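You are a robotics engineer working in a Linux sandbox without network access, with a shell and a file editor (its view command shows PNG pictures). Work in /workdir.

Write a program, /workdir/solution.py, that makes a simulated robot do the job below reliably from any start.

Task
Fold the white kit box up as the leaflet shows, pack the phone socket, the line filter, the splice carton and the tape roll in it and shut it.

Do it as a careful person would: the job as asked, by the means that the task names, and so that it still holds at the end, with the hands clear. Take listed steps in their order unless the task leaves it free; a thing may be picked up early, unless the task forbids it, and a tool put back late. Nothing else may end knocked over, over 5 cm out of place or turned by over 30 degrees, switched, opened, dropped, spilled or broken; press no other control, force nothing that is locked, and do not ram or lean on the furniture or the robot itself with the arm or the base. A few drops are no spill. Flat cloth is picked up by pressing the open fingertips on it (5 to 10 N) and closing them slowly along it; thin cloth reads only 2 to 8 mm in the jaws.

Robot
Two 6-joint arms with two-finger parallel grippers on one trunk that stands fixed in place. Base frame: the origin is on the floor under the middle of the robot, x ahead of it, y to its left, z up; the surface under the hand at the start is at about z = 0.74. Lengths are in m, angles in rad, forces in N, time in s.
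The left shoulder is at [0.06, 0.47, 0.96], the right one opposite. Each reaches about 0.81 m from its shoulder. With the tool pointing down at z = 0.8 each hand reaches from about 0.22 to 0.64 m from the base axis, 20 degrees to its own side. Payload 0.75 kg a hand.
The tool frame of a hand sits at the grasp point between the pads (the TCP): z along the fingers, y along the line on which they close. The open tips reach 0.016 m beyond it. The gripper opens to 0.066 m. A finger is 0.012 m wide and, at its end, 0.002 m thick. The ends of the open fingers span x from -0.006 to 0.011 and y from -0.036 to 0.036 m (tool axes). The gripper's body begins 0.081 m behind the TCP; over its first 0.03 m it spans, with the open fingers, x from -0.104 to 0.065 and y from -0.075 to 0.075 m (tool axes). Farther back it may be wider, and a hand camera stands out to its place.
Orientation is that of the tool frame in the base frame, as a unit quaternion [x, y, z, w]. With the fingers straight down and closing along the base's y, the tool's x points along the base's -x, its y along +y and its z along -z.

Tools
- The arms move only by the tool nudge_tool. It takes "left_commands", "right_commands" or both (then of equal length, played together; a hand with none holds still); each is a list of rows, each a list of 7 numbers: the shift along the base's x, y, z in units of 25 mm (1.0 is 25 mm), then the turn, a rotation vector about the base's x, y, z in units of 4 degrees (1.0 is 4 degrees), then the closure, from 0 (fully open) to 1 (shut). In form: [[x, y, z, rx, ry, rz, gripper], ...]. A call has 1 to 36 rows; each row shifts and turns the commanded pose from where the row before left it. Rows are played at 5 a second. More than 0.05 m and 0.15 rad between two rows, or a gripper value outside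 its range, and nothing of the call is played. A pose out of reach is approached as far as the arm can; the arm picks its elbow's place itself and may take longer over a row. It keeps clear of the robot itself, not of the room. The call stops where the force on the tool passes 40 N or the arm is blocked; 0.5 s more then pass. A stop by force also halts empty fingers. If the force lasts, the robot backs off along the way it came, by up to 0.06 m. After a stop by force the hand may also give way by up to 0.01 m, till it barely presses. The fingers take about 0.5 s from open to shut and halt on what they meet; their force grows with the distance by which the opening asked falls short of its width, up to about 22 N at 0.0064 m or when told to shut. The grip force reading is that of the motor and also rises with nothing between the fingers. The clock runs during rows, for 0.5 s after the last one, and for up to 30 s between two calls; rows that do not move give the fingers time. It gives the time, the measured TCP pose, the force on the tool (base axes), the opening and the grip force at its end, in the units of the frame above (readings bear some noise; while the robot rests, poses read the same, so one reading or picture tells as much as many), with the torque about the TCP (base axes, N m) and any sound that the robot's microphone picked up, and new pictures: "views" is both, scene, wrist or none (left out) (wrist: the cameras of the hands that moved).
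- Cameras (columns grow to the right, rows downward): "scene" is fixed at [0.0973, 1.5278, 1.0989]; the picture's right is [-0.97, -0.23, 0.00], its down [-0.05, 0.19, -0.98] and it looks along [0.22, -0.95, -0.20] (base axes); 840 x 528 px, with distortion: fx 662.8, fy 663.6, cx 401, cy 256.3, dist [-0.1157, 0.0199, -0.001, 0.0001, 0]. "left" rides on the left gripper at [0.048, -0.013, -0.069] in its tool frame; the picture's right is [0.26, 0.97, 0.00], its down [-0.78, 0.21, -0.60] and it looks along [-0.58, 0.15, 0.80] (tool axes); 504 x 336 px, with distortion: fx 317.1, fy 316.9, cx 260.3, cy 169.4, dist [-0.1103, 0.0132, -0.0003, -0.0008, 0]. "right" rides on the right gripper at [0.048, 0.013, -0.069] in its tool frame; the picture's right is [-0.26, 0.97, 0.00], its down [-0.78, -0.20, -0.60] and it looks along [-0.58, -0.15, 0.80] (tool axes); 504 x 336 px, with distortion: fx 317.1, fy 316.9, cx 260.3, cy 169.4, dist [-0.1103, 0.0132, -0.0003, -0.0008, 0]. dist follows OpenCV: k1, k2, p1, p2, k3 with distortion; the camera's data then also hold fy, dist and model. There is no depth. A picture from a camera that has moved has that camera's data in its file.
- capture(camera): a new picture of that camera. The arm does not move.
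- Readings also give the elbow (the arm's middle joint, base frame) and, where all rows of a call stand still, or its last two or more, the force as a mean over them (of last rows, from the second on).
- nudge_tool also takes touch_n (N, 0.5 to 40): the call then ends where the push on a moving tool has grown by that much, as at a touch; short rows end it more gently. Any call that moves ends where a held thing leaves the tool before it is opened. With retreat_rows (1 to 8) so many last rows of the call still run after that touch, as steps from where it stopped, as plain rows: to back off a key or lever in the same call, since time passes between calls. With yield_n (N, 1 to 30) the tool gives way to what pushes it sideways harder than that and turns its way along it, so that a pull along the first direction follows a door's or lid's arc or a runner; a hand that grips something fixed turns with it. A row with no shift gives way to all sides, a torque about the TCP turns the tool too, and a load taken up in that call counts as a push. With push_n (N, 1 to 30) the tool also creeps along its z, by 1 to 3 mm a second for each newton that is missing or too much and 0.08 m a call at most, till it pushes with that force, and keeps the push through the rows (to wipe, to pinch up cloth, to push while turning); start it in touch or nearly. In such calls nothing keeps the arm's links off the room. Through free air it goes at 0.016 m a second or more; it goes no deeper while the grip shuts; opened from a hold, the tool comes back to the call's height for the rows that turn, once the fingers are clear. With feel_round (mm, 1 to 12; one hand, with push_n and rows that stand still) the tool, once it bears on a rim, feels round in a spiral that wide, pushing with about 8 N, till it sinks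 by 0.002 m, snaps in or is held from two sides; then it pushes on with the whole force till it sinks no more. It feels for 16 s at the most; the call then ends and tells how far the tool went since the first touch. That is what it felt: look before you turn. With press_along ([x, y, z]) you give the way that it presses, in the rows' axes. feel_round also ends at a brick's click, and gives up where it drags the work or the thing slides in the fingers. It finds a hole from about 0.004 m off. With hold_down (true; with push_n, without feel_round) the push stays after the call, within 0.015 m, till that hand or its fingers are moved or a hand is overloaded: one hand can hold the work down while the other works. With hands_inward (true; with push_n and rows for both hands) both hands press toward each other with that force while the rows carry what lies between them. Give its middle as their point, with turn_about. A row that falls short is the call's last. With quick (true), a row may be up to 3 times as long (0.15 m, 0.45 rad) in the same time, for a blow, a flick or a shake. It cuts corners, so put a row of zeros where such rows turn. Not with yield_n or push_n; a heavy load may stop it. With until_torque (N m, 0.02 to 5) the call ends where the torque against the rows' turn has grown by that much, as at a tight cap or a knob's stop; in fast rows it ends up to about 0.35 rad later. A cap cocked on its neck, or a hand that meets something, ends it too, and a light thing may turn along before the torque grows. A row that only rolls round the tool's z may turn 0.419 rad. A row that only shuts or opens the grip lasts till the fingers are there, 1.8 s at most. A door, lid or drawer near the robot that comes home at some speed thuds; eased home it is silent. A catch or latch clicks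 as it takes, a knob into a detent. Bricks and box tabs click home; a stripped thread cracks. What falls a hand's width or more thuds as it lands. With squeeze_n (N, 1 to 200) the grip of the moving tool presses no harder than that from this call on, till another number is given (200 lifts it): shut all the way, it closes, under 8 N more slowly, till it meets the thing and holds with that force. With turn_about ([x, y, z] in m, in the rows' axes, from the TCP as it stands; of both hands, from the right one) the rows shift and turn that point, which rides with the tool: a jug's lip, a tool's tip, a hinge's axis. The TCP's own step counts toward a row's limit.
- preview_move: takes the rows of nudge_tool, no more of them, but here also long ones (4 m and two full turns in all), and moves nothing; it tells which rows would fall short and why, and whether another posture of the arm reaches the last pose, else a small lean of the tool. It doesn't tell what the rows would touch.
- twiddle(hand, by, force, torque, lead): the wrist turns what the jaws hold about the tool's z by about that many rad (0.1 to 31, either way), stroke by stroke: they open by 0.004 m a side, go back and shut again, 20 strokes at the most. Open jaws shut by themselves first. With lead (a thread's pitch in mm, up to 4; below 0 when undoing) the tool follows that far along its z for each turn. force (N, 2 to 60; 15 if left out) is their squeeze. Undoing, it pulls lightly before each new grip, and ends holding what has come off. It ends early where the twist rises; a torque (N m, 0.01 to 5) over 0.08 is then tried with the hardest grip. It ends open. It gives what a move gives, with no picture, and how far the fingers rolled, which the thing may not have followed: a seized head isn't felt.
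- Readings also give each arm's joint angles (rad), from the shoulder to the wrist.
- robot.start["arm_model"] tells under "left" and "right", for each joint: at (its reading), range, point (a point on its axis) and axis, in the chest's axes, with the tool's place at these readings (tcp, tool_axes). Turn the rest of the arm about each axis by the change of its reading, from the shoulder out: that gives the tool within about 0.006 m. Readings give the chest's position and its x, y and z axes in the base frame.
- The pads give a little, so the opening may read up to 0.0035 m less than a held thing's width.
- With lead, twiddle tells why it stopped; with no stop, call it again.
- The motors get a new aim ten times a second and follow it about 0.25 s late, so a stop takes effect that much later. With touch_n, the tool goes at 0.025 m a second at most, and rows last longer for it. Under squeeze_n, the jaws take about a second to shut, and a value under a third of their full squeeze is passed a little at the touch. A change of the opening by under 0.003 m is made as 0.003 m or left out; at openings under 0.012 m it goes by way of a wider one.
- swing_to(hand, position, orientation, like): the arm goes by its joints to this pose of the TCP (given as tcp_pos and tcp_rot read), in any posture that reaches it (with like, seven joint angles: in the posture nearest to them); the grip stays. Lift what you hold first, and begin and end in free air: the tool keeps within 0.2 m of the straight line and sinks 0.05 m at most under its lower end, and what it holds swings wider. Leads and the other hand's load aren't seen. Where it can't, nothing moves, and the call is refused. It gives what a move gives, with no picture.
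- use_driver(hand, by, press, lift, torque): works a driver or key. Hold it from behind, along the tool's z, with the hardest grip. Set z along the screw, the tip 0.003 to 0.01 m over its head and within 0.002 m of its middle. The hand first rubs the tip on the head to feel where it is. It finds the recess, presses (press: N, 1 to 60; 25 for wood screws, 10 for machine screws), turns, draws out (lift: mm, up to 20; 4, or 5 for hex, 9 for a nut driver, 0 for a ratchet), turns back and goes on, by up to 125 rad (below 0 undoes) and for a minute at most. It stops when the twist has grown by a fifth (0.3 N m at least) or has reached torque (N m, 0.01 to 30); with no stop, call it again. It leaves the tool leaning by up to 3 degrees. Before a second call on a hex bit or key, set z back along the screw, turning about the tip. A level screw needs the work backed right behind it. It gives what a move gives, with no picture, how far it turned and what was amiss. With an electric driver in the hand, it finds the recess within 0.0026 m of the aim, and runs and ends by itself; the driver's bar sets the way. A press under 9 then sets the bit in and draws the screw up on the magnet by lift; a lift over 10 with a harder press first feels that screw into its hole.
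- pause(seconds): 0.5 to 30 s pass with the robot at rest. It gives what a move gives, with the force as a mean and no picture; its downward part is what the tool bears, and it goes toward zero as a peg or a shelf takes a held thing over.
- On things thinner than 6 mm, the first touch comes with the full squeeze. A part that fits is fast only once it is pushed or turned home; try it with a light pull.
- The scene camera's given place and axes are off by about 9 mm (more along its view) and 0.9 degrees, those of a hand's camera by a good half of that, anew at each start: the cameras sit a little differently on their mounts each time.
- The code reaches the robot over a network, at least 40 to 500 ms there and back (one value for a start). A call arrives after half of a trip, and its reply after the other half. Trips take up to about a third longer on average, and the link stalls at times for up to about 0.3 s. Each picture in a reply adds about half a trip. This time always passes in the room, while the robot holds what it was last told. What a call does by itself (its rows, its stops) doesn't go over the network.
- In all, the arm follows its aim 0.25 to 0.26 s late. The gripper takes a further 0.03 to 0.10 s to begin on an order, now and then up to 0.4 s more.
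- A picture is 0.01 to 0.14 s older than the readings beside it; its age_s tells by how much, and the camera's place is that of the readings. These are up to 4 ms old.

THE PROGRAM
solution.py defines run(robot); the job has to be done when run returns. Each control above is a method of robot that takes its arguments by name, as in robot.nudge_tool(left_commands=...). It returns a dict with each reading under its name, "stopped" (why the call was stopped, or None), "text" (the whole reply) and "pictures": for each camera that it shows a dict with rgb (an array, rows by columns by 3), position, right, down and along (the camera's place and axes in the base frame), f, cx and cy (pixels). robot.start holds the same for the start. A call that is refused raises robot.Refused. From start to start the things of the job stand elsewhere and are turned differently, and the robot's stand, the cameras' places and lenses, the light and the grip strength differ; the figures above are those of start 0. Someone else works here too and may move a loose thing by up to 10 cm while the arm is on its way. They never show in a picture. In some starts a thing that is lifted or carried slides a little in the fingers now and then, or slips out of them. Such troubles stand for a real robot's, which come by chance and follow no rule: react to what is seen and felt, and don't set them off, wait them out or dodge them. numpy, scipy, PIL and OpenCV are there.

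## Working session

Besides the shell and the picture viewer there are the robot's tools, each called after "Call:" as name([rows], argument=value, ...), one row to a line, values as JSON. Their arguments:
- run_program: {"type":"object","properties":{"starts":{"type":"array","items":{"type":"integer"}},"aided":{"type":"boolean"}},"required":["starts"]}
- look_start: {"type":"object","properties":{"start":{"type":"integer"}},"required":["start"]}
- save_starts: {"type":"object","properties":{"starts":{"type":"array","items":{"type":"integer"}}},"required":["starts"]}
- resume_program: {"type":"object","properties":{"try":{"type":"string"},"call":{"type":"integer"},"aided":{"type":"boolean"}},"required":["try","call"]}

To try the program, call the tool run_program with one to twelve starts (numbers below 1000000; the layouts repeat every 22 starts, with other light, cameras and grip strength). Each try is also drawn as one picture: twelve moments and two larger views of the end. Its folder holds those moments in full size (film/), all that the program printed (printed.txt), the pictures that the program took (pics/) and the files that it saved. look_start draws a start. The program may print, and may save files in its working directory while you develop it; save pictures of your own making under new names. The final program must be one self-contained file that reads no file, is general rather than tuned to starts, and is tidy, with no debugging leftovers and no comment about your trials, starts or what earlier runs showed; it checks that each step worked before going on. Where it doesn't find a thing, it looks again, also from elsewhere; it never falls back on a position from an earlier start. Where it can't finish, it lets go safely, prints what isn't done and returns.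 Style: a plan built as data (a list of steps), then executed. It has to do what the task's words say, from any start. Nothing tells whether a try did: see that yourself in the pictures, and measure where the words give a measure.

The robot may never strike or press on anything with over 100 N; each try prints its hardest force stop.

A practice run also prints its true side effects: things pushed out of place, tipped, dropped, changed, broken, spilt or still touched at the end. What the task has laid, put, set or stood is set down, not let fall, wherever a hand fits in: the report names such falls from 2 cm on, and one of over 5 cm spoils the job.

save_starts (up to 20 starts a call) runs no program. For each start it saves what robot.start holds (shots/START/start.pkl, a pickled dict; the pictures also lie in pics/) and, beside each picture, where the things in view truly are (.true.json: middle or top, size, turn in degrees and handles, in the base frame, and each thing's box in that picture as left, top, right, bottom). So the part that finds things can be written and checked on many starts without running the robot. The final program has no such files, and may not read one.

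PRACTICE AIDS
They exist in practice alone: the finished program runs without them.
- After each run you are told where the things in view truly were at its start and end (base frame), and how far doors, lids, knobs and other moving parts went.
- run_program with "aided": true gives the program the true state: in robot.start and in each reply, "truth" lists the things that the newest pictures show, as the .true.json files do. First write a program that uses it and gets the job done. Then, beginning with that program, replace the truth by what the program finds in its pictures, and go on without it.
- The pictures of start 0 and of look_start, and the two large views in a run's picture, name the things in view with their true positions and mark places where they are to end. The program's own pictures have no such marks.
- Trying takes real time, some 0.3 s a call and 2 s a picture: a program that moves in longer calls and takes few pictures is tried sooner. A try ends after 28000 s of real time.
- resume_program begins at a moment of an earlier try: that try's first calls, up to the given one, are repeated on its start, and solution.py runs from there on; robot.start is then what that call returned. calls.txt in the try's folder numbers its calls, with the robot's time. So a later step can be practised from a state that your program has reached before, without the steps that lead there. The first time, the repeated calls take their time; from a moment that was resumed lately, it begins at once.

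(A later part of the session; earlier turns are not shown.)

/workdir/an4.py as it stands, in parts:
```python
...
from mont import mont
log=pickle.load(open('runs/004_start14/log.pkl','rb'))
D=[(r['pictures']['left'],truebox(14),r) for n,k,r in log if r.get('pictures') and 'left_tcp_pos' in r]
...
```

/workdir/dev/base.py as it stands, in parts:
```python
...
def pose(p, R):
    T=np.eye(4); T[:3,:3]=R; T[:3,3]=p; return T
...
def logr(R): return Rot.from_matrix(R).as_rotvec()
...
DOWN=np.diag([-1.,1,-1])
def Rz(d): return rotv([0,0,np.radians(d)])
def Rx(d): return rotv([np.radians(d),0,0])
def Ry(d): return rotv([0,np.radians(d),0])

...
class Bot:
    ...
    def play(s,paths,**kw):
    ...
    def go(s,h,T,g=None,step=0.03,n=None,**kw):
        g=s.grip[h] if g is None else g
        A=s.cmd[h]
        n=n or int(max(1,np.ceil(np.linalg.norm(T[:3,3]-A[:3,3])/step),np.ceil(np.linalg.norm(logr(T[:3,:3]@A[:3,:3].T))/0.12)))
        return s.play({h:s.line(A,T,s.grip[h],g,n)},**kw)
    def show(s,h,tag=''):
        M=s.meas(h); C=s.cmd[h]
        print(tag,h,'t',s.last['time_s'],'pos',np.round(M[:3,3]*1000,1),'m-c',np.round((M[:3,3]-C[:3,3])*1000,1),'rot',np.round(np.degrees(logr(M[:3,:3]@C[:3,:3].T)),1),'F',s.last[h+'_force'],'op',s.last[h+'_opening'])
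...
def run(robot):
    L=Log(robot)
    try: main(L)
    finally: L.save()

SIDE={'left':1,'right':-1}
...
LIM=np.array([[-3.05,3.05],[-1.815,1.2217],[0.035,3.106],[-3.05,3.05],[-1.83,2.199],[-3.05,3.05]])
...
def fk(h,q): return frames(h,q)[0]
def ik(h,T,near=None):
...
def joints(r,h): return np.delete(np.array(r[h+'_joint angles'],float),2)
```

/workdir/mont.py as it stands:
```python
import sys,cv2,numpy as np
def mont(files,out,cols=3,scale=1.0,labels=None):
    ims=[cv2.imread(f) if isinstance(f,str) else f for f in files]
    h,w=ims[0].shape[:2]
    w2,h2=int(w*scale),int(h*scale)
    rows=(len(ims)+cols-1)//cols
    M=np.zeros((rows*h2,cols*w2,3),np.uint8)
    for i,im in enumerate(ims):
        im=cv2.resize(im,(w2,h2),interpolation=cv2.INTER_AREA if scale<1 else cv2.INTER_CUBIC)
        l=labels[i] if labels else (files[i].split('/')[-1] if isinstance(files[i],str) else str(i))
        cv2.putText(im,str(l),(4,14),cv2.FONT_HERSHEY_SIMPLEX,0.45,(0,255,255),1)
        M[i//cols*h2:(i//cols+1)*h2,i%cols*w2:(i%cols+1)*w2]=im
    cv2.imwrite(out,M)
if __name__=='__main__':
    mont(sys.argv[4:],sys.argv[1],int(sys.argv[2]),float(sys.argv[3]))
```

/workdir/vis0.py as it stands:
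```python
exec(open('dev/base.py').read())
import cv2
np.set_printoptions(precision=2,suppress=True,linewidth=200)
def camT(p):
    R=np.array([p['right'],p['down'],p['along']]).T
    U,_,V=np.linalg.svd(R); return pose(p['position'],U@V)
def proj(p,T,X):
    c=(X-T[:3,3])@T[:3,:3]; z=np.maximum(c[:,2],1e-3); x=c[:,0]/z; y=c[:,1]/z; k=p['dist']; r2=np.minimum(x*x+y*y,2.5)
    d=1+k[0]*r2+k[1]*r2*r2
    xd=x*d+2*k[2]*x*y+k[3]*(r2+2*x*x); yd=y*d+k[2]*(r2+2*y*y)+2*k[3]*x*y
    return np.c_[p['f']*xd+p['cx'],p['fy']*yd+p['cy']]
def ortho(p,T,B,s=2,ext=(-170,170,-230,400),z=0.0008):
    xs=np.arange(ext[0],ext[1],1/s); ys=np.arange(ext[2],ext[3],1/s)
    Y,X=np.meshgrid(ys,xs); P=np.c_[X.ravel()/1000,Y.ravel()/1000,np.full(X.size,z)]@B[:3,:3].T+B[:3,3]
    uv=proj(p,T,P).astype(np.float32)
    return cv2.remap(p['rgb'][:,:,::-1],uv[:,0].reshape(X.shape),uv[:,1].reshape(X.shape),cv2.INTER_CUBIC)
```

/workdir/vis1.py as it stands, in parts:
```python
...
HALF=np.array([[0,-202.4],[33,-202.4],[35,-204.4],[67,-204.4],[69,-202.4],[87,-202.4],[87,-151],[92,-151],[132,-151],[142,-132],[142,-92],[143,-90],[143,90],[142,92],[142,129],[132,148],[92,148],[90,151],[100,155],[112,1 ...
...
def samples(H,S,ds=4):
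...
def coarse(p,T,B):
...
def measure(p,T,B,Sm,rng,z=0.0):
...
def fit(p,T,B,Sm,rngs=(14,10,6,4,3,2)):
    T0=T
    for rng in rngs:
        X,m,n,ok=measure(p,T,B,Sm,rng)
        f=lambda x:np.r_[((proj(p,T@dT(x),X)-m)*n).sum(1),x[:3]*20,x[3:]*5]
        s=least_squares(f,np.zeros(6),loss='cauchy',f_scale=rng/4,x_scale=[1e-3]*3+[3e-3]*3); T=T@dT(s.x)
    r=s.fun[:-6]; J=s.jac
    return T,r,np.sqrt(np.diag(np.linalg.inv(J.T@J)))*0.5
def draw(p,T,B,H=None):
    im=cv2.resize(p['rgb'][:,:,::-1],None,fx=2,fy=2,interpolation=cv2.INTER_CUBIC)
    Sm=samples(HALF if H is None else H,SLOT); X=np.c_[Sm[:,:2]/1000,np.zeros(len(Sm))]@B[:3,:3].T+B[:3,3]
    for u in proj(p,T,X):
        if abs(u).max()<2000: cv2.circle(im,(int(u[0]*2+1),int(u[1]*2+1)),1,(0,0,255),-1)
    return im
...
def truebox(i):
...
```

View /workdir/v/a.png

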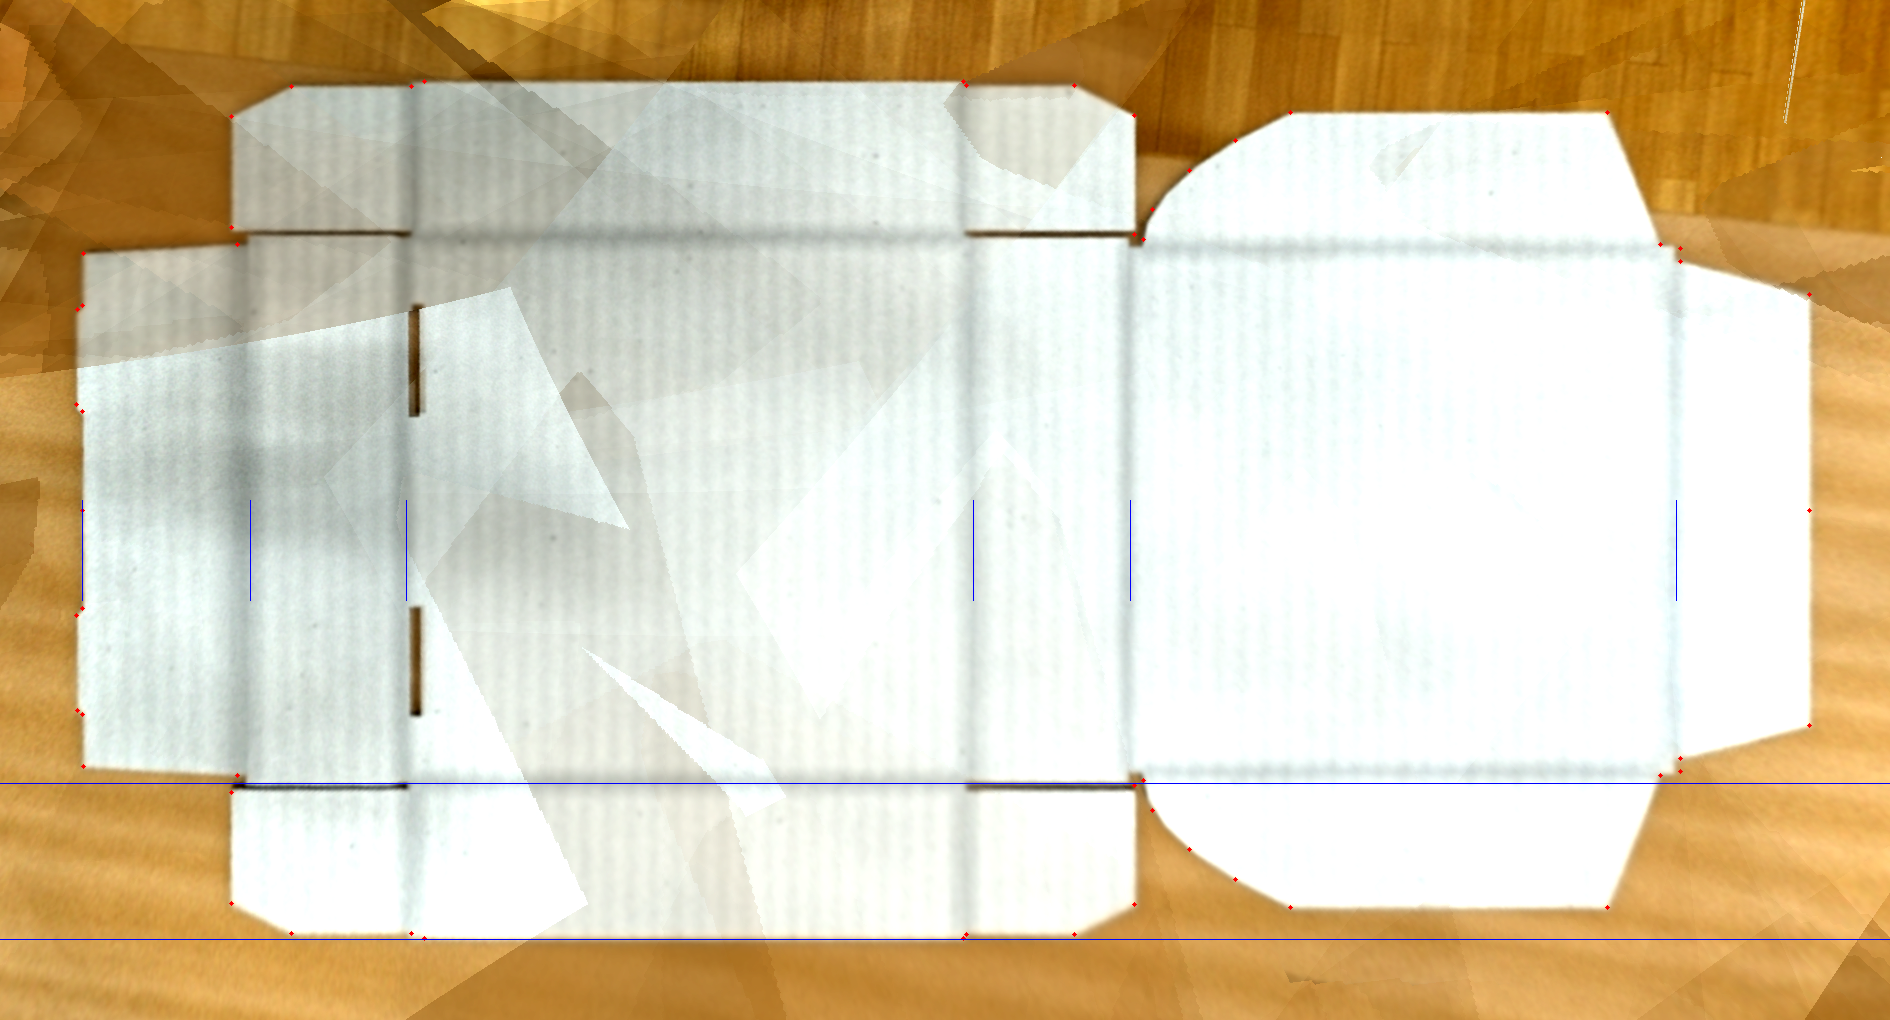

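```bash
cd /workdir; python3 - <<'E'
import pickle,re
log=pickle.load(open('runs/004_start14/log.pkl','rb'))
for i,(n,k,r) in enumerate(log):
    x=[l for l in r['text'].split('\n') if not l.startswith(('left_','right_','time','chest','left joints'))]
    if x: print(i,x)
s=open('vis1.py').read()
s=re.sub(r"HALF=.*\nSLOT=.*\n","""HALF=np.array([[0,-202.1],[32.7,-202.1],[35,-204.1],[66.5,-204.1],[68.2,-202.1],[85.5,-202.1],[88.5,-150.8],[92.8,-152.5],[131.2,-152.5],[141.4,-132.6],[141.4,-92.1],[142.9,-90],[142.9,90.5],[141.5,92.1],[141.5,128.4],[131.5,148.4],[92.8,148.4],[89.5,151.2],[100.3,154.4],[113.2,166.8],[123.2,182.2],[132.6,200.5],[132.6,306.2],[88.4,323.8],[88,329],[83,330.5],[71.7,373.4],[0,373.4]],float)
SLOT=np.array([32.5,68.5,-92.1,-89.1])
""",s)
open('vis1.py','w').write(s)
E
cat > dev/e2.py <<'E'
def ok(h,T):
    q=ik(h,T)
    return q is not None and (q>LIM[:,0]+.1).all() and (q<LIM[:,1]-.1).all() and q[2]>0.45
def main(robot):
    b=Bot(robot); rng=np.random.default_rng(1)
    box=[t for t in robot.start['truth'] if t['name']=='white kit box'][0]
    c=np.array(box['centre'])
    def swing(h,T):
        b.last=robot.swing_to(hand=h,position=list(T[:3,3]),orientation=list(Rot.from_matrix(T[:3,:3]).as_quat())); b.cmd[h]=T
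    def jgo(h,T,**k):
        q0=ik(h,b.cmd[h]); q1=ik(h,T,q0); n=int(np.abs(q1-q0).max()/0.06)+2
        b.play({h:[(fk(h,q0+(q1-q0)*i/n),b.grip[h]) for i in range(1,n+1)]+[(T,b.grip[h])]},**k)
    park={'left':pose([0.3,0.42,1.0],DOWN),'right':pose([0.3,-0.42,1.0],DOWN)}
    for h in park: swing(h,park[h])
    for h in park:
        Ts=[]
        while len(Ts)<20:
            p=np.array([rng.uniform(.28,.52),c[1]+rng.uniform(-.2,.25),rng.uniform(.82,1.02)])
            R=Rx(rng.uniform(-35,35))@Ry(rng.uniform(-15,30))@Rz(rng.uniform(-120,120))@DOWN
            T=pose(p,R); al=R@[-0.58,0,0.8]; cp=p+R@[0.048,0,-0.069]
            if al[2]>-0.6: continue
            g=cp+al*(0.74-cp[2])/al[2]-c
            if ok(h,T) and abs(ik(h,T)[5])<2.4 and abs(ik(h,T)[3])<1.3 and abs(g[0])<0.09 and -0.13<g[1]<0.2: Ts.append(T)
        Ts.sort(key=lambda T:ik(h,T)[5])
        for T in Ts:
            jgo(h,T,views='wrist')
        for p,R in [([0.36,0.0],Rx(-10*SIDE[h])@DOWN),([0.36,0.0],Rx(-35*SIDE[h])@Rz(90)@DOWN),([0.44,0.05*SIDE[h]+0.04],Rx(-25*SIDE[h])@Ry(-10)@Rz(-90)@DOWN)]:
            T=pose([*p,0.82],R)
            if not ok(h,T): print('skip'); continue
            jgo(h,T); b.go(h,pose([*p,0.79],R),g=1)
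            for z in np.arange(0.775,0.735,-0.005):
                b.go(h,pose([*p,z],R),n=2,**(dict(views='wrist') if z<0.742 or z>0.77 else {})); b.show(h,'down')
            b.go(h,pose([*p,0.82],R),g=0)
        jgo(h,park[h])
    # look at the left gripper with the right camera
    A=pose([0.38,0.06,0.93],DOWN); jgo('left',A)
    T=pose([0.38,-0.14,0.93],Rx(40)@Rz(90)@DOWN); jgo('right',T); robot.capture(camera='right')
    for a in (45,90):
        jgo('left',pose([0.38,0.06,0.93],Rz(a)@DOWN)); robot.capture(camera='right')
    b.go('left',b.cmd['left'],g=1,n=2); robot.capture(camera='right')
    for h in park:
        for g in(0,.3,.6,1): b.go(h,b.cmd[h],g=g,n=1,views='wrist')
E
cat dev/base.py dev/e2.py > solution.py
```

```text
61 ['left hand out of reach, approached as far as the arm can: row 5 (row 5: the arm is stretched; short by 0.006 m and 0.0 rad)']
63 ['left hand out of reach, approached as far as the arm can: row 8 (row 8: joint 2 at its end (1 is at the shoulder); short by 0.007 m and 0.105 rad)']
88 ['taken']
90 ["stopped in row 4 (left hand): the force on the tool changed by as much as was asked; the commanded pose now lies on the row's line, as far along as the tool got"]
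```

Call:
run_program(starts=[20,14], aided=true)

```text
start 20: the program ran to its end; ended at 297 s after 137 calls; force stops 0; side effects: none; picture: runs/005_start20/film.png
truly, at the start (base frame, m): white kit box middle [0.377, 0.114, 0.741], turned 20.0 degrees; phone socket middle [0.33, -0.223, 0.752], turned 110.0 degrees; white kit box inside top [0.377, 0.115, 0.742], turned 20.0 degrees; line filter middle [0.624, -0.271, 0.751], turned 91.0 degrees; splice carton middle [0.492, -0.256, 0.752], turned 21.0 degrees; tape roll middle [0.578, -0.119, 0.749], turned 158.0 degrees; white kit box left side middle [0.267, 0.074, 0.741], turned to -0.0 degrees (shut 90.0, open 0.0); white kit box front wall middle [0.418, 0.0, 0.741], turned to 0.0 degrees (shut 90.0, open 0.0); white kit box left front ear middle [0.308, -0.04, 0.741], turned to 0.0 degrees (shut 90.0, open 0.0); white kit box wall top middle [0.427, -0.026, 0.741], turned to -0.0 degrees (shut 90.0, open 0.0); white kit box back wall middle [0.336, 0.227, 0.741], turned to -0.1 degrees (shut 90.0, open 0.0); white kit box left back ear middle [0.227, 0.187, 0.741], turned to -0.0 degrees (shut 90.0, open 0.0); white kit box right side middle [0.487, 0.153, 0.741], turned to -0.0 degrees (shut 90.0, open 0.0); white kit box inner wall middle [0.437, -0.053, 0.741], turned to -0.0 degrees (shut 90.0, open 0.0); white kit box right front ear middle [0.528, 0.039, 0.741], turned to 0.0 degrees (shut 90.0, open 0.0); white kit box right back ear middle [0.446, 0.266, 0.741], turned to -0.0 degrees (shut 90.0, open 0.0)
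truly, at the end (base frame, m): white kit box middle [0.383, 0.085, 0.741], turned 17.0 degrees; phone socket middle [0.33, -0.223, 0.752], turned 110.0 degrees; white kit box inside top [0.383, 0.086, 0.742], turned 17.0 degrees; line filter middle [0.624, -0.271, 0.751], turned 91.0 degrees; splice carton middle [0.492, -0.256, 0.752], turned 21.0 degrees; tape roll middle [0.578, -0.119, 0.749], turned 158.0 degrees; white kit box front wall middle [0.418, -0.031, 0.741], turned to 0.1 degrees (shut 90.0, open 0.0); white kit box wall top middle [0.426, -0.058, 0.741], turned to 0.4 degrees (shut 90.0, open 0.0); white kit box inner wall middle [0.434, -0.085, 0.741], turned to 0.0 degrees (shut 90.0, open 0.0); white kit box right front ear middle [0.53, 0.002, 0.741], turned to 0.6 degrees (shut 90.0, open 0.0); white kit box left front ear middle [0.306, -0.065, 0.741], turned to 0.3 degrees (shut 90.0, open 0.0); white kit box right side middle [0.495, 0.119, 0.741], turned to 0.2 degrees (shut 90.0, open 0.0); white kit box left side middle [0.271, 0.051, 0.741], turned to 0.3 degrees (shut 90.0, open 0.0); white kit box back wall middle [0.348, 0.201, 0.741], turned to -0.0 degrees (shut 90.0, open 0.0); white kit box right back ear middle [0.46, 0.233, 0.741], turned to 0.2 degrees (shut 90.0, open 0.0); white kit box left back ear middle [0.237, 0.166, 0.741], turned to 0.2 degrees (shut 90.0, open 0.0)
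truly, parts that move: white kit box left side turns from 90 (shut) to 0 (open) degrees: -0 at the start, -0 to 0.4 on the way, 0.3 at the end; white kit box front wall turns from 90 (shut) to 0 (open) degrees: 0 at the start, 0 to 0.3 on the way, 0.1 at the end; white kit box left front ear turns from 90 (shut) to 0 (open) degrees: 0 at the start, 0 to 0.3 on the way, 0.3 at the end; white kit box wall top turns from 90 (shut) to 0 (open) degrees: -0 at the start, -0 to 0.4 on the way, 0.4 at the end; white kit box back wall turns from 90 (shut) to 0 (open) degrees: -0.1 at the start, -0.5 to -0 on the way, -0 at the end; white kit box left back ear turns from 90 (shut) to 0 (open) degrees: -0 at the start, -0 to 0.3 on the way, 0.2 at the end; white kit box right side turns from 90 (shut) to 0 (open) degrees: -0 at the start, -0 to 0.4 on the way, 0.2 at the end; white kit box inner wall turns from 90 (shut) to 0 (open) degrees: -0 at the start, -0 to 0.1 on the way, 0 at the end
-1. 11.] rot [-0.1  0.  -0.3] F [-6.9, -11.9, 22.3] op 0.0
down right t 223.0 pos [363.3   1.3 760.9] m-c [ 3.3  1.3 15.9] rot [ 0.4 -0.3 -0.4] F [-5.0, -9.7, 25.1] op 0.0
down right t 224.1 pos [364.3   2.7 760.8] m-c [ 4.3  2.7 20.8] rot [ 0.7 -0.4 -0.4] F [-8.9, -14.4, 29.0] op 0.0
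down right t 225.2 pos [365.3   4.8 761.1] m-c [ 5.3  4.8 26.1] rot [ 1.3 -0.6 -0.5] F [-10.1, -16.4, 32.8] op 0.0
down right t 238.0 pos [354.6  -2.  767.5] m-c [-5.4 -2.  -7.5] rot [-0.9  0.6  0.4] F [-1.1, -0.5, 3.3] op 0.0
down right t 239.2 pos [355.2  -1.6 765.4] m-c [-4.8 -1.6 -4.6] rot [-0.5  0.5  0.3] F [-3.9, -3.4, 8.2] op 0.0
down right t 240.2 pos [355.7  -1.  765.2] m-c [-4.3 -1.   0.2] rot [-0.2  0.6  0.1] F [-5.2, -6.1, 12.9] op 0.0
down right t 241.3 pos [3.571e+02 6.000e-01 7.650e+02] m-c [-2.9  0.6  5. ] rot [ 0.3  0.4 -0. ] F [-6.7, -7.7, 16.4] op 0.0
down right t 242.3 pos [358.3   2.8 765.1] m-c [-1.7  2.8 10.1] rot [ 0.8  0.3 -0. ] F [-6.7, -9.6, 20.4] op 0.0
down right t 243.4 pos [359.4   4.7 765.1] m-c [-0.6  4.7 15.1] rot [ 1.3  0.  -0.2] F [-7.1, -11.5, 24.0] op 0.0
down right t 244.4 pos [360.4   6.1 765. ] m-c [ 0.4  6.1 20. ] rot [ 1.6 -0.3 -0.1] F [-9.1, -12.1, 27.2] op 0.0
down right t 245.5 pos [362.4   9.1 764.7] m-c [ 2.4  9.1 24.7] rot [ 2.3 -0.5 -0.1] F [-9.3, -12.5, 30.6] op 0.0
down right t 246.6 pos [363.7  10.9 764.8] m-c [ 3.7 10.9 29.8] rot [ 2.8 -0.8 -0.2] F [-9.9, -15.0, 34.8] op 0.0
down right t 260.6 pos [413.1   1.5 769.6] m-c [-26.9  11.5  -5.4] rot [  4.   15.8 -41.1] F [-0.6, -3.0, 3.2] op 0.0
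down right t 261.7 pos [412.5   1.5 764.8] m-c [-27.5  11.5  -5.2] rot [  4.1  15.7 -41.1] F [-1.1, -3.0, 3.4] op 0.0
down right t 262.8 pos [412.5   1.9 760.8] m-c [-27.5  11.9  -4.2] rot [  4.1  15.7 -41. ] F [0.0, -2.2, 3.7] op 0.0
down right t 263.8 pos [413.2   2.9 760.6] m-c [-26.8  12.9   0.6] rot [  4.5  15.5 -41. ] F [-4.7, -7.2, 9.1] op 0.0
down right t 264.9 pos [414.5   4.7 760.4] m-c [-25.5  14.7   5.4] rot [  5.1  15.4 -41. ] F [-7.1, -7.0, 12.8] op 0.0
down right t 265.9 pos [415.8   5.9 760.2] m-c [-24.2  15.9  10.2] rot [  5.6  15.2 -41.1] F [-3.8, -5.9, 15.4] op 0.0
down right t 267.0 pos [417.3   8.4 760.1] m-c [-22.7  18.4  15.1] rot [  6.1  15.2 -41. ] F [-7.4, -11.4, 17.9] op 0.0
down right t 268.1 pos [419.   10.7 760. ] m-c [-21.   20.7  20. ] rot [  6.7  15.  -41.1] F [-7.1, -9.8, 21.4] op 0.0
down right t 269.2 pos [420.6  12.9 760. ] m-c [-19.4  22.9  25. ] rot [  7.3  14.8 -41. ] F [-8.6, -11.8, 24.9] op 0.0

start 14: the program ran to its end; ended at 277 s after 137 calls; force stops 0; side effects: none; picture: runs/005_start14/film.png
truly, at the start (base frame, m): white kit box middle [0.421, 0.092, 0.741], turned 6.0 degrees; phone socket middle [0.322, -0.235, 0.752], turned -99.0 degrees; white kit box inside top [0.421, 0.093, 0.742], turned 6.0 degrees; line filter middle [0.441, -0.206, 0.751], turned -88.0 degrees; splice carton middle [0.549, -0.219, 0.752], turned -80.0 degrees; tape roll middle [0.652, -0.23, 0.749], turned -173.0 degrees; white kit box inner wall middle [0.44, -0.084, 0.741], turned to -0.0 degrees (shut 90.0, open 0.0); white kit box left side middle [0.304, 0.079, 0.741], turned to 0.0 degrees (shut 90.0, open 0.0); white kit box wall top middle [0.437, -0.057, 0.741], turned to -0.0 degrees (shut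 90.0, open 0.0); white kit box left front ear middle [0.318, -0.041, 0.741], turned to -0.0 degrees (shut 90.0, open 0.0); white kit box front wall middle [0.434, -0.028, 0.741], turned to -0.0 degrees (shut 90.0, open 0.0); white kit box left back ear middle [0.292, 0.199, 0.741], turned to 0.0 degrees (shut 90.0, open 0.0); white kit box back wall middle [0.408, 0.212, 0.741], turned to -0.0 degrees (shut 90.0, open 0.0); white kit box right front ear middle [0.55, -0.017, 0.741], turned to -0.0 degrees (shut 90.0, open 0.0); white kit box left lid wing middle [0.287, 0.32, 0.741], turned to 0.0 degrees (shut 90.0, open 0.0); white kit box right side middle [0.537, 0.104, 0.741], turned to 0.0 degrees (shut 90.0, open 0.0)
truly, at the end (base frame, m): white kit box middle [0.416, 0.071, 0.741], turned 4.0 degrees; phone socket middle [0.322, -0.235, 0.752], turned -99.0 degrees; white kit box inside top [0.416, 0.072, 0.742], turned 4.0 degrees; line filter middle [0.441, -0.206, 0.751], turned -88.0 degrees; splice carton middle [0.549, -0.219, 0.752], turned -80.0 degrees; tape roll middle [0.652, -0.23, 0.749], turned -173.0 degrees; white kit box front wall middle [0.426, -0.049, 0.741], turned to 0.1 degrees (shut 90.0, open 0.0); white kit box wall top middle [0.428, -0.077, 0.741], turned to 0.1 degrees (shut 90.0, open 0.0); white kit box inner wall middle [0.43, -0.105, 0.741], turned to 0.1 degrees (shut 90.0, open 0.0); white kit box left front ear middle [0.309, -0.059, 0.741], turned to 0.3 degrees (shut 90.0, open 0.0); white kit box left side middle [0.3, 0.062, 0.741], turned to 0.6 degrees (shut 90.0, open 0.0); white kit box right front ear middle [0.542, -0.041, 0.741], turned to 0.2 degrees (shut 90.0, open 0.0); white kit box right side middle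 [0.533, 0.08, 0.741], turned to 0.2 degrees (shut 90.0, open 0.0); white kit box back wall middle [0.407, 0.192, 0.741], turned to 0.0 degrees (shut 90.0, open 0.0); white kit box left back ear middle [0.291, 0.182, 0.741], turned to 0.3 degrees (shut 90.0, open 0.0); white kit box right back ear middle [0.523, 0.2, 0.741], turned to 0.3 degrees (shut 90.0, open 0.0)
truly, parts that move: white kit box inner wall turns from 90 (shut) to 0 (open) degrees: -0 at the start, -0 to 0.1 on the way, 0.1 at the end; white kit box left side turns from 90 (shut) to 0 (open) degrees: 0 at the start, 0 to 0.6 on the way, 0.6 at the end; white kit box wall top turns from 90 (shut) to 0 (open) degrees: -0 at the start, -0 to 0.1 on the way, 0.1 at the end; white kit box left front ear turns from 90 (shut) to 0 (open) degrees: -0 at the start, -0 to 0.5 on the way, 0.3 at the end; white kit box front wall turns from 90 (shut) to 0 (open) degrees: -0 at the start, -0 to 0.4 on the way, 0.1 at the end; white kit box left back ear turns from 90 (shut) to 0 (open) degrees: 0 at the start, 0 to 0.4 on the way, 0.3 at the end; white kit box back wall turns from 90 (shut) to 0 (open) degrees: -0 at the start, -0.7 to 0.1 on the way, 0 at the end; white kit box right front ear turns from 90 (shut) to 0 (open) degrees: -0 at the start, -0 to 0.5 on the way, 0.2 at the end
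1.2 -0.1  8.1] rot [-0.   0.1 -0.1] F [-7.0, -9.7, 19.6] op 0.0
down right t 208.0 pos [360.    1.4 758.4] m-c [ 0.   1.4 13.4] rot [ 0.3 -0.1 -0.1] F [-7.8, -11.8, 23.6] op 0.0
down right t 208.9 pos [360.3   2.5 758.2] m-c [ 0.3  2.5 18.2] rot [ 0.7 -0.3 -0.1] F [-10.1, -14.5, 27.1] op 0.0
down right t 209.9 pos [362.    5.1 758.1] m-c [ 2.   5.1 23.1] rot [ 1.3 -0.6 -0.2] F [-9.6, -15.4, 29.4] op 0.0
down right t 222.3 pos [356.3  -2.  769.2] m-c [-3.7 -2.  -5.8] rot [-0.6  0.6  0.3] F [-0.4, -0.9, 4.2] op 0.0
down right t 223.3 pos [355.9  -2.4 763.9] m-c [-4.1 -2.4 -6.1] rot [-0.6  0.6  0.3] F [-0.8, -0.1, 3.1] op 0.0
down right t 224.3 pos [355.6  -2.5 760.5] m-c [-4.4 -2.5 -4.5] rot [-0.7  0.7  0.2] F [-5.6, -6.8, 8.8] op 0.0
down right t 225.3 pos [356.5  -1.1 760.3] m-c [-3.5 -1.1  0.3] rot [-0.2  0.5  0.2] F [-7.1, -7.7, 13.2] op 0.0
down right t 226.2 pos [3.575e+02 7.000e-01 7.601e+02] m-c [-2.5  0.7  5.1] rot [0.3 0.4 0.1] F [-7.3, -9.2, 17.4] op 0.0
down right t 227.2 pos [358.5   2.7 760.1] m-c [-1.5  2.7 10.1] rot [0.9 0.3 0.2] F [-7.6, -10.6, 20.5] op 0.0
down right t 228.2 pos [359.7   4.6 760. ] m-c [-0.3  4.6 15. ] rot [ 1.4 -0.1  0.2] F [-8.3, -10.7, 23.7] op 0.0
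down right t 229.1 pos [360.8   6.6 760. ] m-c [ 0.8  6.6 20. ] rot [ 1.8 -0.2  0.1] F [-9.6, -13.6, 28.6] op 0.0
down right t 230.1 pos [362.2   8.5 759.9] m-c [ 2.2  8.5 24.9] rot [ 2.3 -0.6  0.2] F [-8.8, -12.7, 29.9] op 0.0
down right t 243.5 pos [411.2   2.1 767.9] m-c [-28.8  12.1  -7.1] rot [  3.5  16.2 -41. ] F [-5.2, -6.4, 3.6] op 0.0
down right t 244.6 pos [412.    3.  764.7] m-c [-28.   13.   -5.3] rot [  3.9  16.  -41.1] F [-3.1, -3.8, 2.9] op 0.0
down right t 245.5 pos [411.7   3.2 759.6] m-c [-28.3  13.2  -5.4] rot [  3.8  16.1 -40.9] F [-1.8, -2.9, 2.8] op 0.0
down right t 246.5 pos [412.    3.9 757.5] m-c [-28.   13.9  -2.5] rot [  4.1  16.  -40.9] F [-6.3, -8.0, 7.6] op 0.0
down right t 247.5 pos [413.5   5.5 757.4] m-c [-26.5  15.5   2.4] rot [  4.6  15.7 -40.8] F [-4.2, -6.5, 9.6] op 0.0
down right t 248.4 pos [414.5   6.8 757.1] m-c [-25.5  16.8   7.1] rot [  5.2  15.5 -40.7] F [-7.8, -10.4, 14.4] op 0.0
down right t 249.4 pos [416.3   9.2 757. ] m-c [-23.7  19.2  12. ] rot [  5.6  15.5 -40.8] F [-8.4, -11.1, 17.1] op 0.0
down right t 250.4 pos [417.6  11.2 756.9] m-c [-22.4  21.2  16.9] rot [  6.3  15.1 -40.8] F [-7.7, -11.7, 20.7] op 0.0
down right t 251.4 pos [419.4  13.6 756.8] m-c [-20.6  23.6  21.8] rot [  6.8  14.8 -40.5] F [-8.0, -9.9, 22.0] op 0.0
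```

```bash
cd /workdir; ls runs
```

```text
003_start4
004_start14
005_start14
005_start20
```

```bash
cd /workdir; cat >> vis1.py <<'E'
REF={'':(0,0),'back wall':(0,120.6),'front wall':(0,-120.6),'inner wall':(0,-176.9),'left back ear':(-116.6,120.1),'right back ear':(116.6,120.1),'left front ear':(-116.7,-121.5),'right front ear':(116.7,-121.5),'left side':(-117.1,0),'right side':(117.1,0),'lid':(0,237.7),'left lid wing':(-108.5,241.4),'right lid wing':(108.5,241.4),'wall top':(0,-149.1)}
def truthbox(things):
    th={t['name'][14:]:t for t in things if t['name'].startswith('white')}
    ks=[k for k in REF if k in th]
    if len(ks)<3: return None
    a=np.array([REF[k] for k in ks])/1000; b=np.array([th[k]['centre'][:2] for k in ks])
    A=(a-a.mean(0))@[1,1j]; Bc=(b-b.mean(0))@[1,1j]; y=np.degrees(np.angle((Bc*A.conj()).sum())); R=Rz(y)
    return pose([*(b.mean(0)-R[:2,:2]@a.mean(0)),0.741],R)
def tcp(r,h): return pose(r[h+'_tcp_pos'],Rot.from_quat(r[h+'_tcp_rot']).as_matrix())
E
cat > an6.py <<'E'
exec(open('vis1.py').read())
from mont import mont
Sm=samples(HALF,SLOT)
for run in('005_start20','005_start14'):
    log=pickle.load(open(f'runs/{run}/log.pkl','rb')); out=[]; ims=[]
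    print(sum(r.get('wall',0) for n,k,r in log))
    for i,(n,k,r) in enumerate(log):
        x=[l for l in r['text'].split('\n') if not l.startswith(('left_','right_','time','chest','left joints','right joints','taken'))]
        if x: print(i,x)
    for h in('left','right'):
        idx=[i for i,(n,k,r) in enumerate(log) if n=='nudge_tool' and h in (r.get('pictures') or {})][:20]
        th={}
        for i in idx:
            for t in log[i][2]['truth']: th[t['name']]=t
        B=truthbox(th.values())
        for i in idx:
            r=log[i][2]; p=r['pictures'][h]; T0=camT(p); T=coarse(p,T0,B); T,res,sd=fit(p,T,B,Sm)
            X=np.linalg.inv(tcp(r,h))@T0
            E=np.linalg.inv(tcp(r,h))@T@np.linalg.inv(X)
            if run[-1]=='0': print(h,i,len(res),round(np.median(abs(res)),2),'tool err',np.round(E[:3,3]*1000,1),np.round(np.degrees(logr(E[:3,:3])),1),'sd',np.round(np.linalg.norm(sd[:3])*1000,1),np.round(joints(r,h),2))
            out.append((h,i,B,T,measure(p,T,B,Sm,2)[:3])); ims.append(draw(p,T,B))
    pickle.dump(out,open(f'fit_{run}.pkl','wb'))
mont([cv2.imread(f) for f in sorted(glob.glob('runs/005_start20/pics/*right.png'))[-8:]],'v/a.png',4,0.9)
E
python3 an6.py
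```

```text
456.60305190086365
106 ['right hand out of reach, approached as far as the arm can: row 32 (row 32: joint 6 at its end (1 is at the shoulder); short by 0.003 m and 0.07 rad)']
119 ['right hand out of reach, approached as far as the arm can: row 1 (row 1: joint 6 at its end (1 is at the shoulder); short by 0.008 m and 0.035 rad)']
122 ['right hand out of reach, approached as far as the arm can: row 1 (row 1: joint 6 at its end (1 is at the shoulder); short by 0.009 m and 0.07 rad)']
left 3 131 0.1 tool err [-15.4   5.4  20.1] [ 2.5 -7.6 -2.5] sd 2.1 [ 0.2   0.53  1.26  0.35  1.66 -1.08]
left 4 141 0.06 tool err [-1.9  0.4  0.9] [ 1.8 -2.5 -7.9] sd 0.9 [ 0.67  0.25  2.06 -0.09  0.59 -1.  ]
left 5 74 0.08 tool err [-4.5 -5.3  4.4] [ 3.6 -5.  -3.3] sd 1.3 [ 1.04  0.7   1.1  -0.24  1.76 -0.97]
left 6 84 0.05 tool err [-3.4 -0.6 -0.5] [ 3.4 -3.2 -6.5] sd 2.1 [ 0.73  0.66  1.41 -0.06  1.03 -0.78]
left 7 67 0.07 tool err [-7.1 -5.1  2. ] [ 4.2 -3.9 -4.7] sd 2.0 [ 0.62  0.5   1.57 -0.17  1.42 -0.77]
left 8 62 0.07 tool err [-3.2 -4.4  4. ] [ 4.6 -4.2 -3.2] sd 5.6 [ 1.06  0.76  1.08 -0.16  1.76 -0.68]
left 9 41 0.06 tool err [-2.9 -3.1  1.4] [ 5.  -2.3 -5.4] sd 5.7 [ 1.    0.53  1.61 -0.19  1.24 -0.48]
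left 10 171 0.06 tool err [-9.  -5.8 -1.9] [ 5.2 -2.2 -4.6] sd 0.9 [ 0.25 -0.04  1.97  0.22  1.43 -0.33]
left 11 32 0.04 tool err [-6.9 -5.3 -2.9] [ 5.4 -2.9 -4.1] sd 18.2 [ 0.68  0.79  1.26  0.31  1.51 -0.31]
left 12 83 0.13 tool err [-2.3 -0.2  1.5] [ 4.8  0.  -6. ] sd 1.2 [ 1.05  0.62  1.47 -0.12  1.17  0.11]
left 13 52 0.06 tool err [-6. -1.  1.] [ 3.4  0.3 -7.1] sd 8.7 [0.57 0.34 2.   0.1  0.82 0.4 ]
left 14 63 0.06 tool err [-0.4 -1.9 -0.1] [ 4.9  2.3 -4. ] sd 6.1 [0.82 0.4  1.66 0.01 1.48 0.57]
left 15 76 0.07 tool err [-1.7  1.6 -0.7] [ 2.6  3.4 -5. ] sd 9.3 [0.8  0.33 1.61 0.05 1.29 1.09]
left 16 148 0.08 tool err [-5.2  1.2 -1.5] [ 2.1  3.9 -4.3] sd 0.5 [1.   0.7  1.01 0.08 1.54 1.16]
left 17 38 0.1 tool err [-5.4 15.3 71.8] [  2.6 -12.5  -1.8] sd 1.8 [1.04 0.58 1.42 0.12 0.98 1.3 ]
left 18 90 0.09 tool err [-3.9  0.7 -3.7] [ 2.2  3.8 -3.8] sd 5.0 [0.93 0.7  1.   0.36 1.57 1.32]
left 19 61 0.07 tool err [ -3.  -10.   -3.6] [ 0.5  2.1 -7.7] sd 1.2 [0.39 0.34 2.03 0.94 0.54 1.63]
left 20 136 0.07 tool err [-4.5 -1.2 -1.6] [-1.4  3.  -6.2] sd 1.1 [0.71 0.09 1.8  0.22 1.08 2.  ]
left 21 153 0.09 tool err [-1.9 -1.7 -9.8] [-1.8  3.9 -4.2] sd 2.0 [0.49 0.79 0.92 0.63 1.46 2.09]
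left 22 132 0.07 tool err [-3.3 -0.6 -2.7] [-2.4  2.9 -5.8] sd 0.8 [0.48 0.34 1.64 0.26 1.14 2.21]
right 61 108 0.06 tool err [-1.8 -4.3 10.2] [1.9 2.8 3. ] sd 1.2 [ 0.96  0.94  0.53 -0.26  1.88 -0.92]
right 62 74 0.05 tool err [-0.7 -4.4 11.8] [2.2 2.5 1.4] sd 1.5 [ 0.92  0.94  0.8  -0.11  1.36 -0.82]
right 63 185 0.11 tool err [-1.6 -6.1 11.6] [2.  2.7 3.1] sd 0.7 [ 0.92  0.9   0.61  0.05  1.91 -0.76]
right 64 111 0.22 tool err [ 14.6 -20.9 -28. ] [-10.    4.2  -2. ] sd 2.6 [ 0.7   0.94  0.78  0.21  1.52 -0.7 ]
right 65 223 0.08 tool err [-0.7 -5.6 12.9] [2.3 1.4 0.7] sd 0.7 [ 1.07  0.38  1.43  0.02  1.09 -0.29]
right 66 149 0.08 tool err [-3.8 -6.7 11.3] [3.1 1.3 3. ] sd 1.5 [ 1.    0.62  0.92  0.01  1.87 -0.2 ]
right 67 115 0.08 tool err [-2.6 -5.4 12. ] [3.  0.3 0.5] sd 0.5 [ 1.13  0.66  1.37 -0.23  1.07  0.  ]
right 68 60 0.12 tool err [-7.3 -4.  12.9] [5.  1.9 3.3] sd 2.8 [0.97 0.87 0.85 0.17 1.78 0.03]
right 69 126 0.12 tool err [-4.8 -6.  11.2] [3.5 0.2 2.5] sd 1.1 [ 1.14  0.75  0.97 -0.15  1.72  0.12]
right 70 142 0.12 tool err [-4.7 -5.6 10. ] [ 3.6 -0.2  2.2] sd 0.9 [ 1.16  0.76  1.04 -0.32  1.6   0.16]
right 71 145 0.12 tool err [-6.1 -8.9 13.3] [3.  0.1 2.8] sd 1.6 [0.78 0.75 0.96 0.46 1.74 0.32]
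right 72 172 0.09 tool err [-3.2 -8.7 14.3] [ 3.1 -0.3  1.2] sd 0.6 [0.91 0.5  1.32 0.46 1.23 0.4 ]
right 73 94 0.16 tool err [-1.7 -9.8 15.1] [ 2.9 -0.7  1. ] sd 0.9 [0.79 0.91 0.89 0.54 1.29 0.41]
right 74 103 0.12 tool err [-4.5 -5.8 15.7] [ 3.4 -1.8  2.6] sd 1.3 [0.74 0.94 0.7  0.42 1.69 0.63]
right 75 25 0.18 tool err [ 20.7 -61.8  38.5] [ -1.7 -13.5  -5.4] sd 42.6 [0.83 0.85 1.08 0.64 1.11 0.64]
right 76 94 0.1 tool err [-6.7 -4.5 13.5] [ 3.  -0.7  1.8] sd 2.1 [1.04 0.9  0.81 0.16 1.26 0.68]
right 77 22 0.11 tool err [61.6 -4.5 43.8] [ 0.1 -3.5 -8.3] sd 38.8 [0.88 0.98 0.82 0.67 1.25 0.74]
right 78 120 0.11 tool err [-9.8 -3.9 15. ] [ 0.9 -2.5  2.2] sd 1.8 [0.81 0.93 0.66 0.64 1.49 1.57]
right 79 42 0.08 tool err [-1.5 -4.2 10.9] [ 0.4 -0.6  0. ] sd 1.6 [1.05 0.68 1.54 0.06 0.44 1.83]
right 80 95 0.09 tool err [-10.5   3.8  13.6] [-0.7 -1.8  3. ] sd 1.6 [0.78 1.02 0.7  0.75 1.47 2.26]
429.8790044784546
106 ['right hand out of reach, approached as far as the arm can: row 32 (row 32: joint 6 at its end (1 is at the shoulder); short by 0.003 m and 0.07 rad)']
119 ['right hand out of reach, approached as far as the arm can: row 1 (row 1: joint 6 at its end (1 is at the shoulder); short by 0.009 m and 0.035 rad)']
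122 ['right hand out of reach, approached as far as the arm can: row 1 (row 1: joint 6 at its end (1 is at the shoulder); short by 0.01 m and 0.07 rad)']
```

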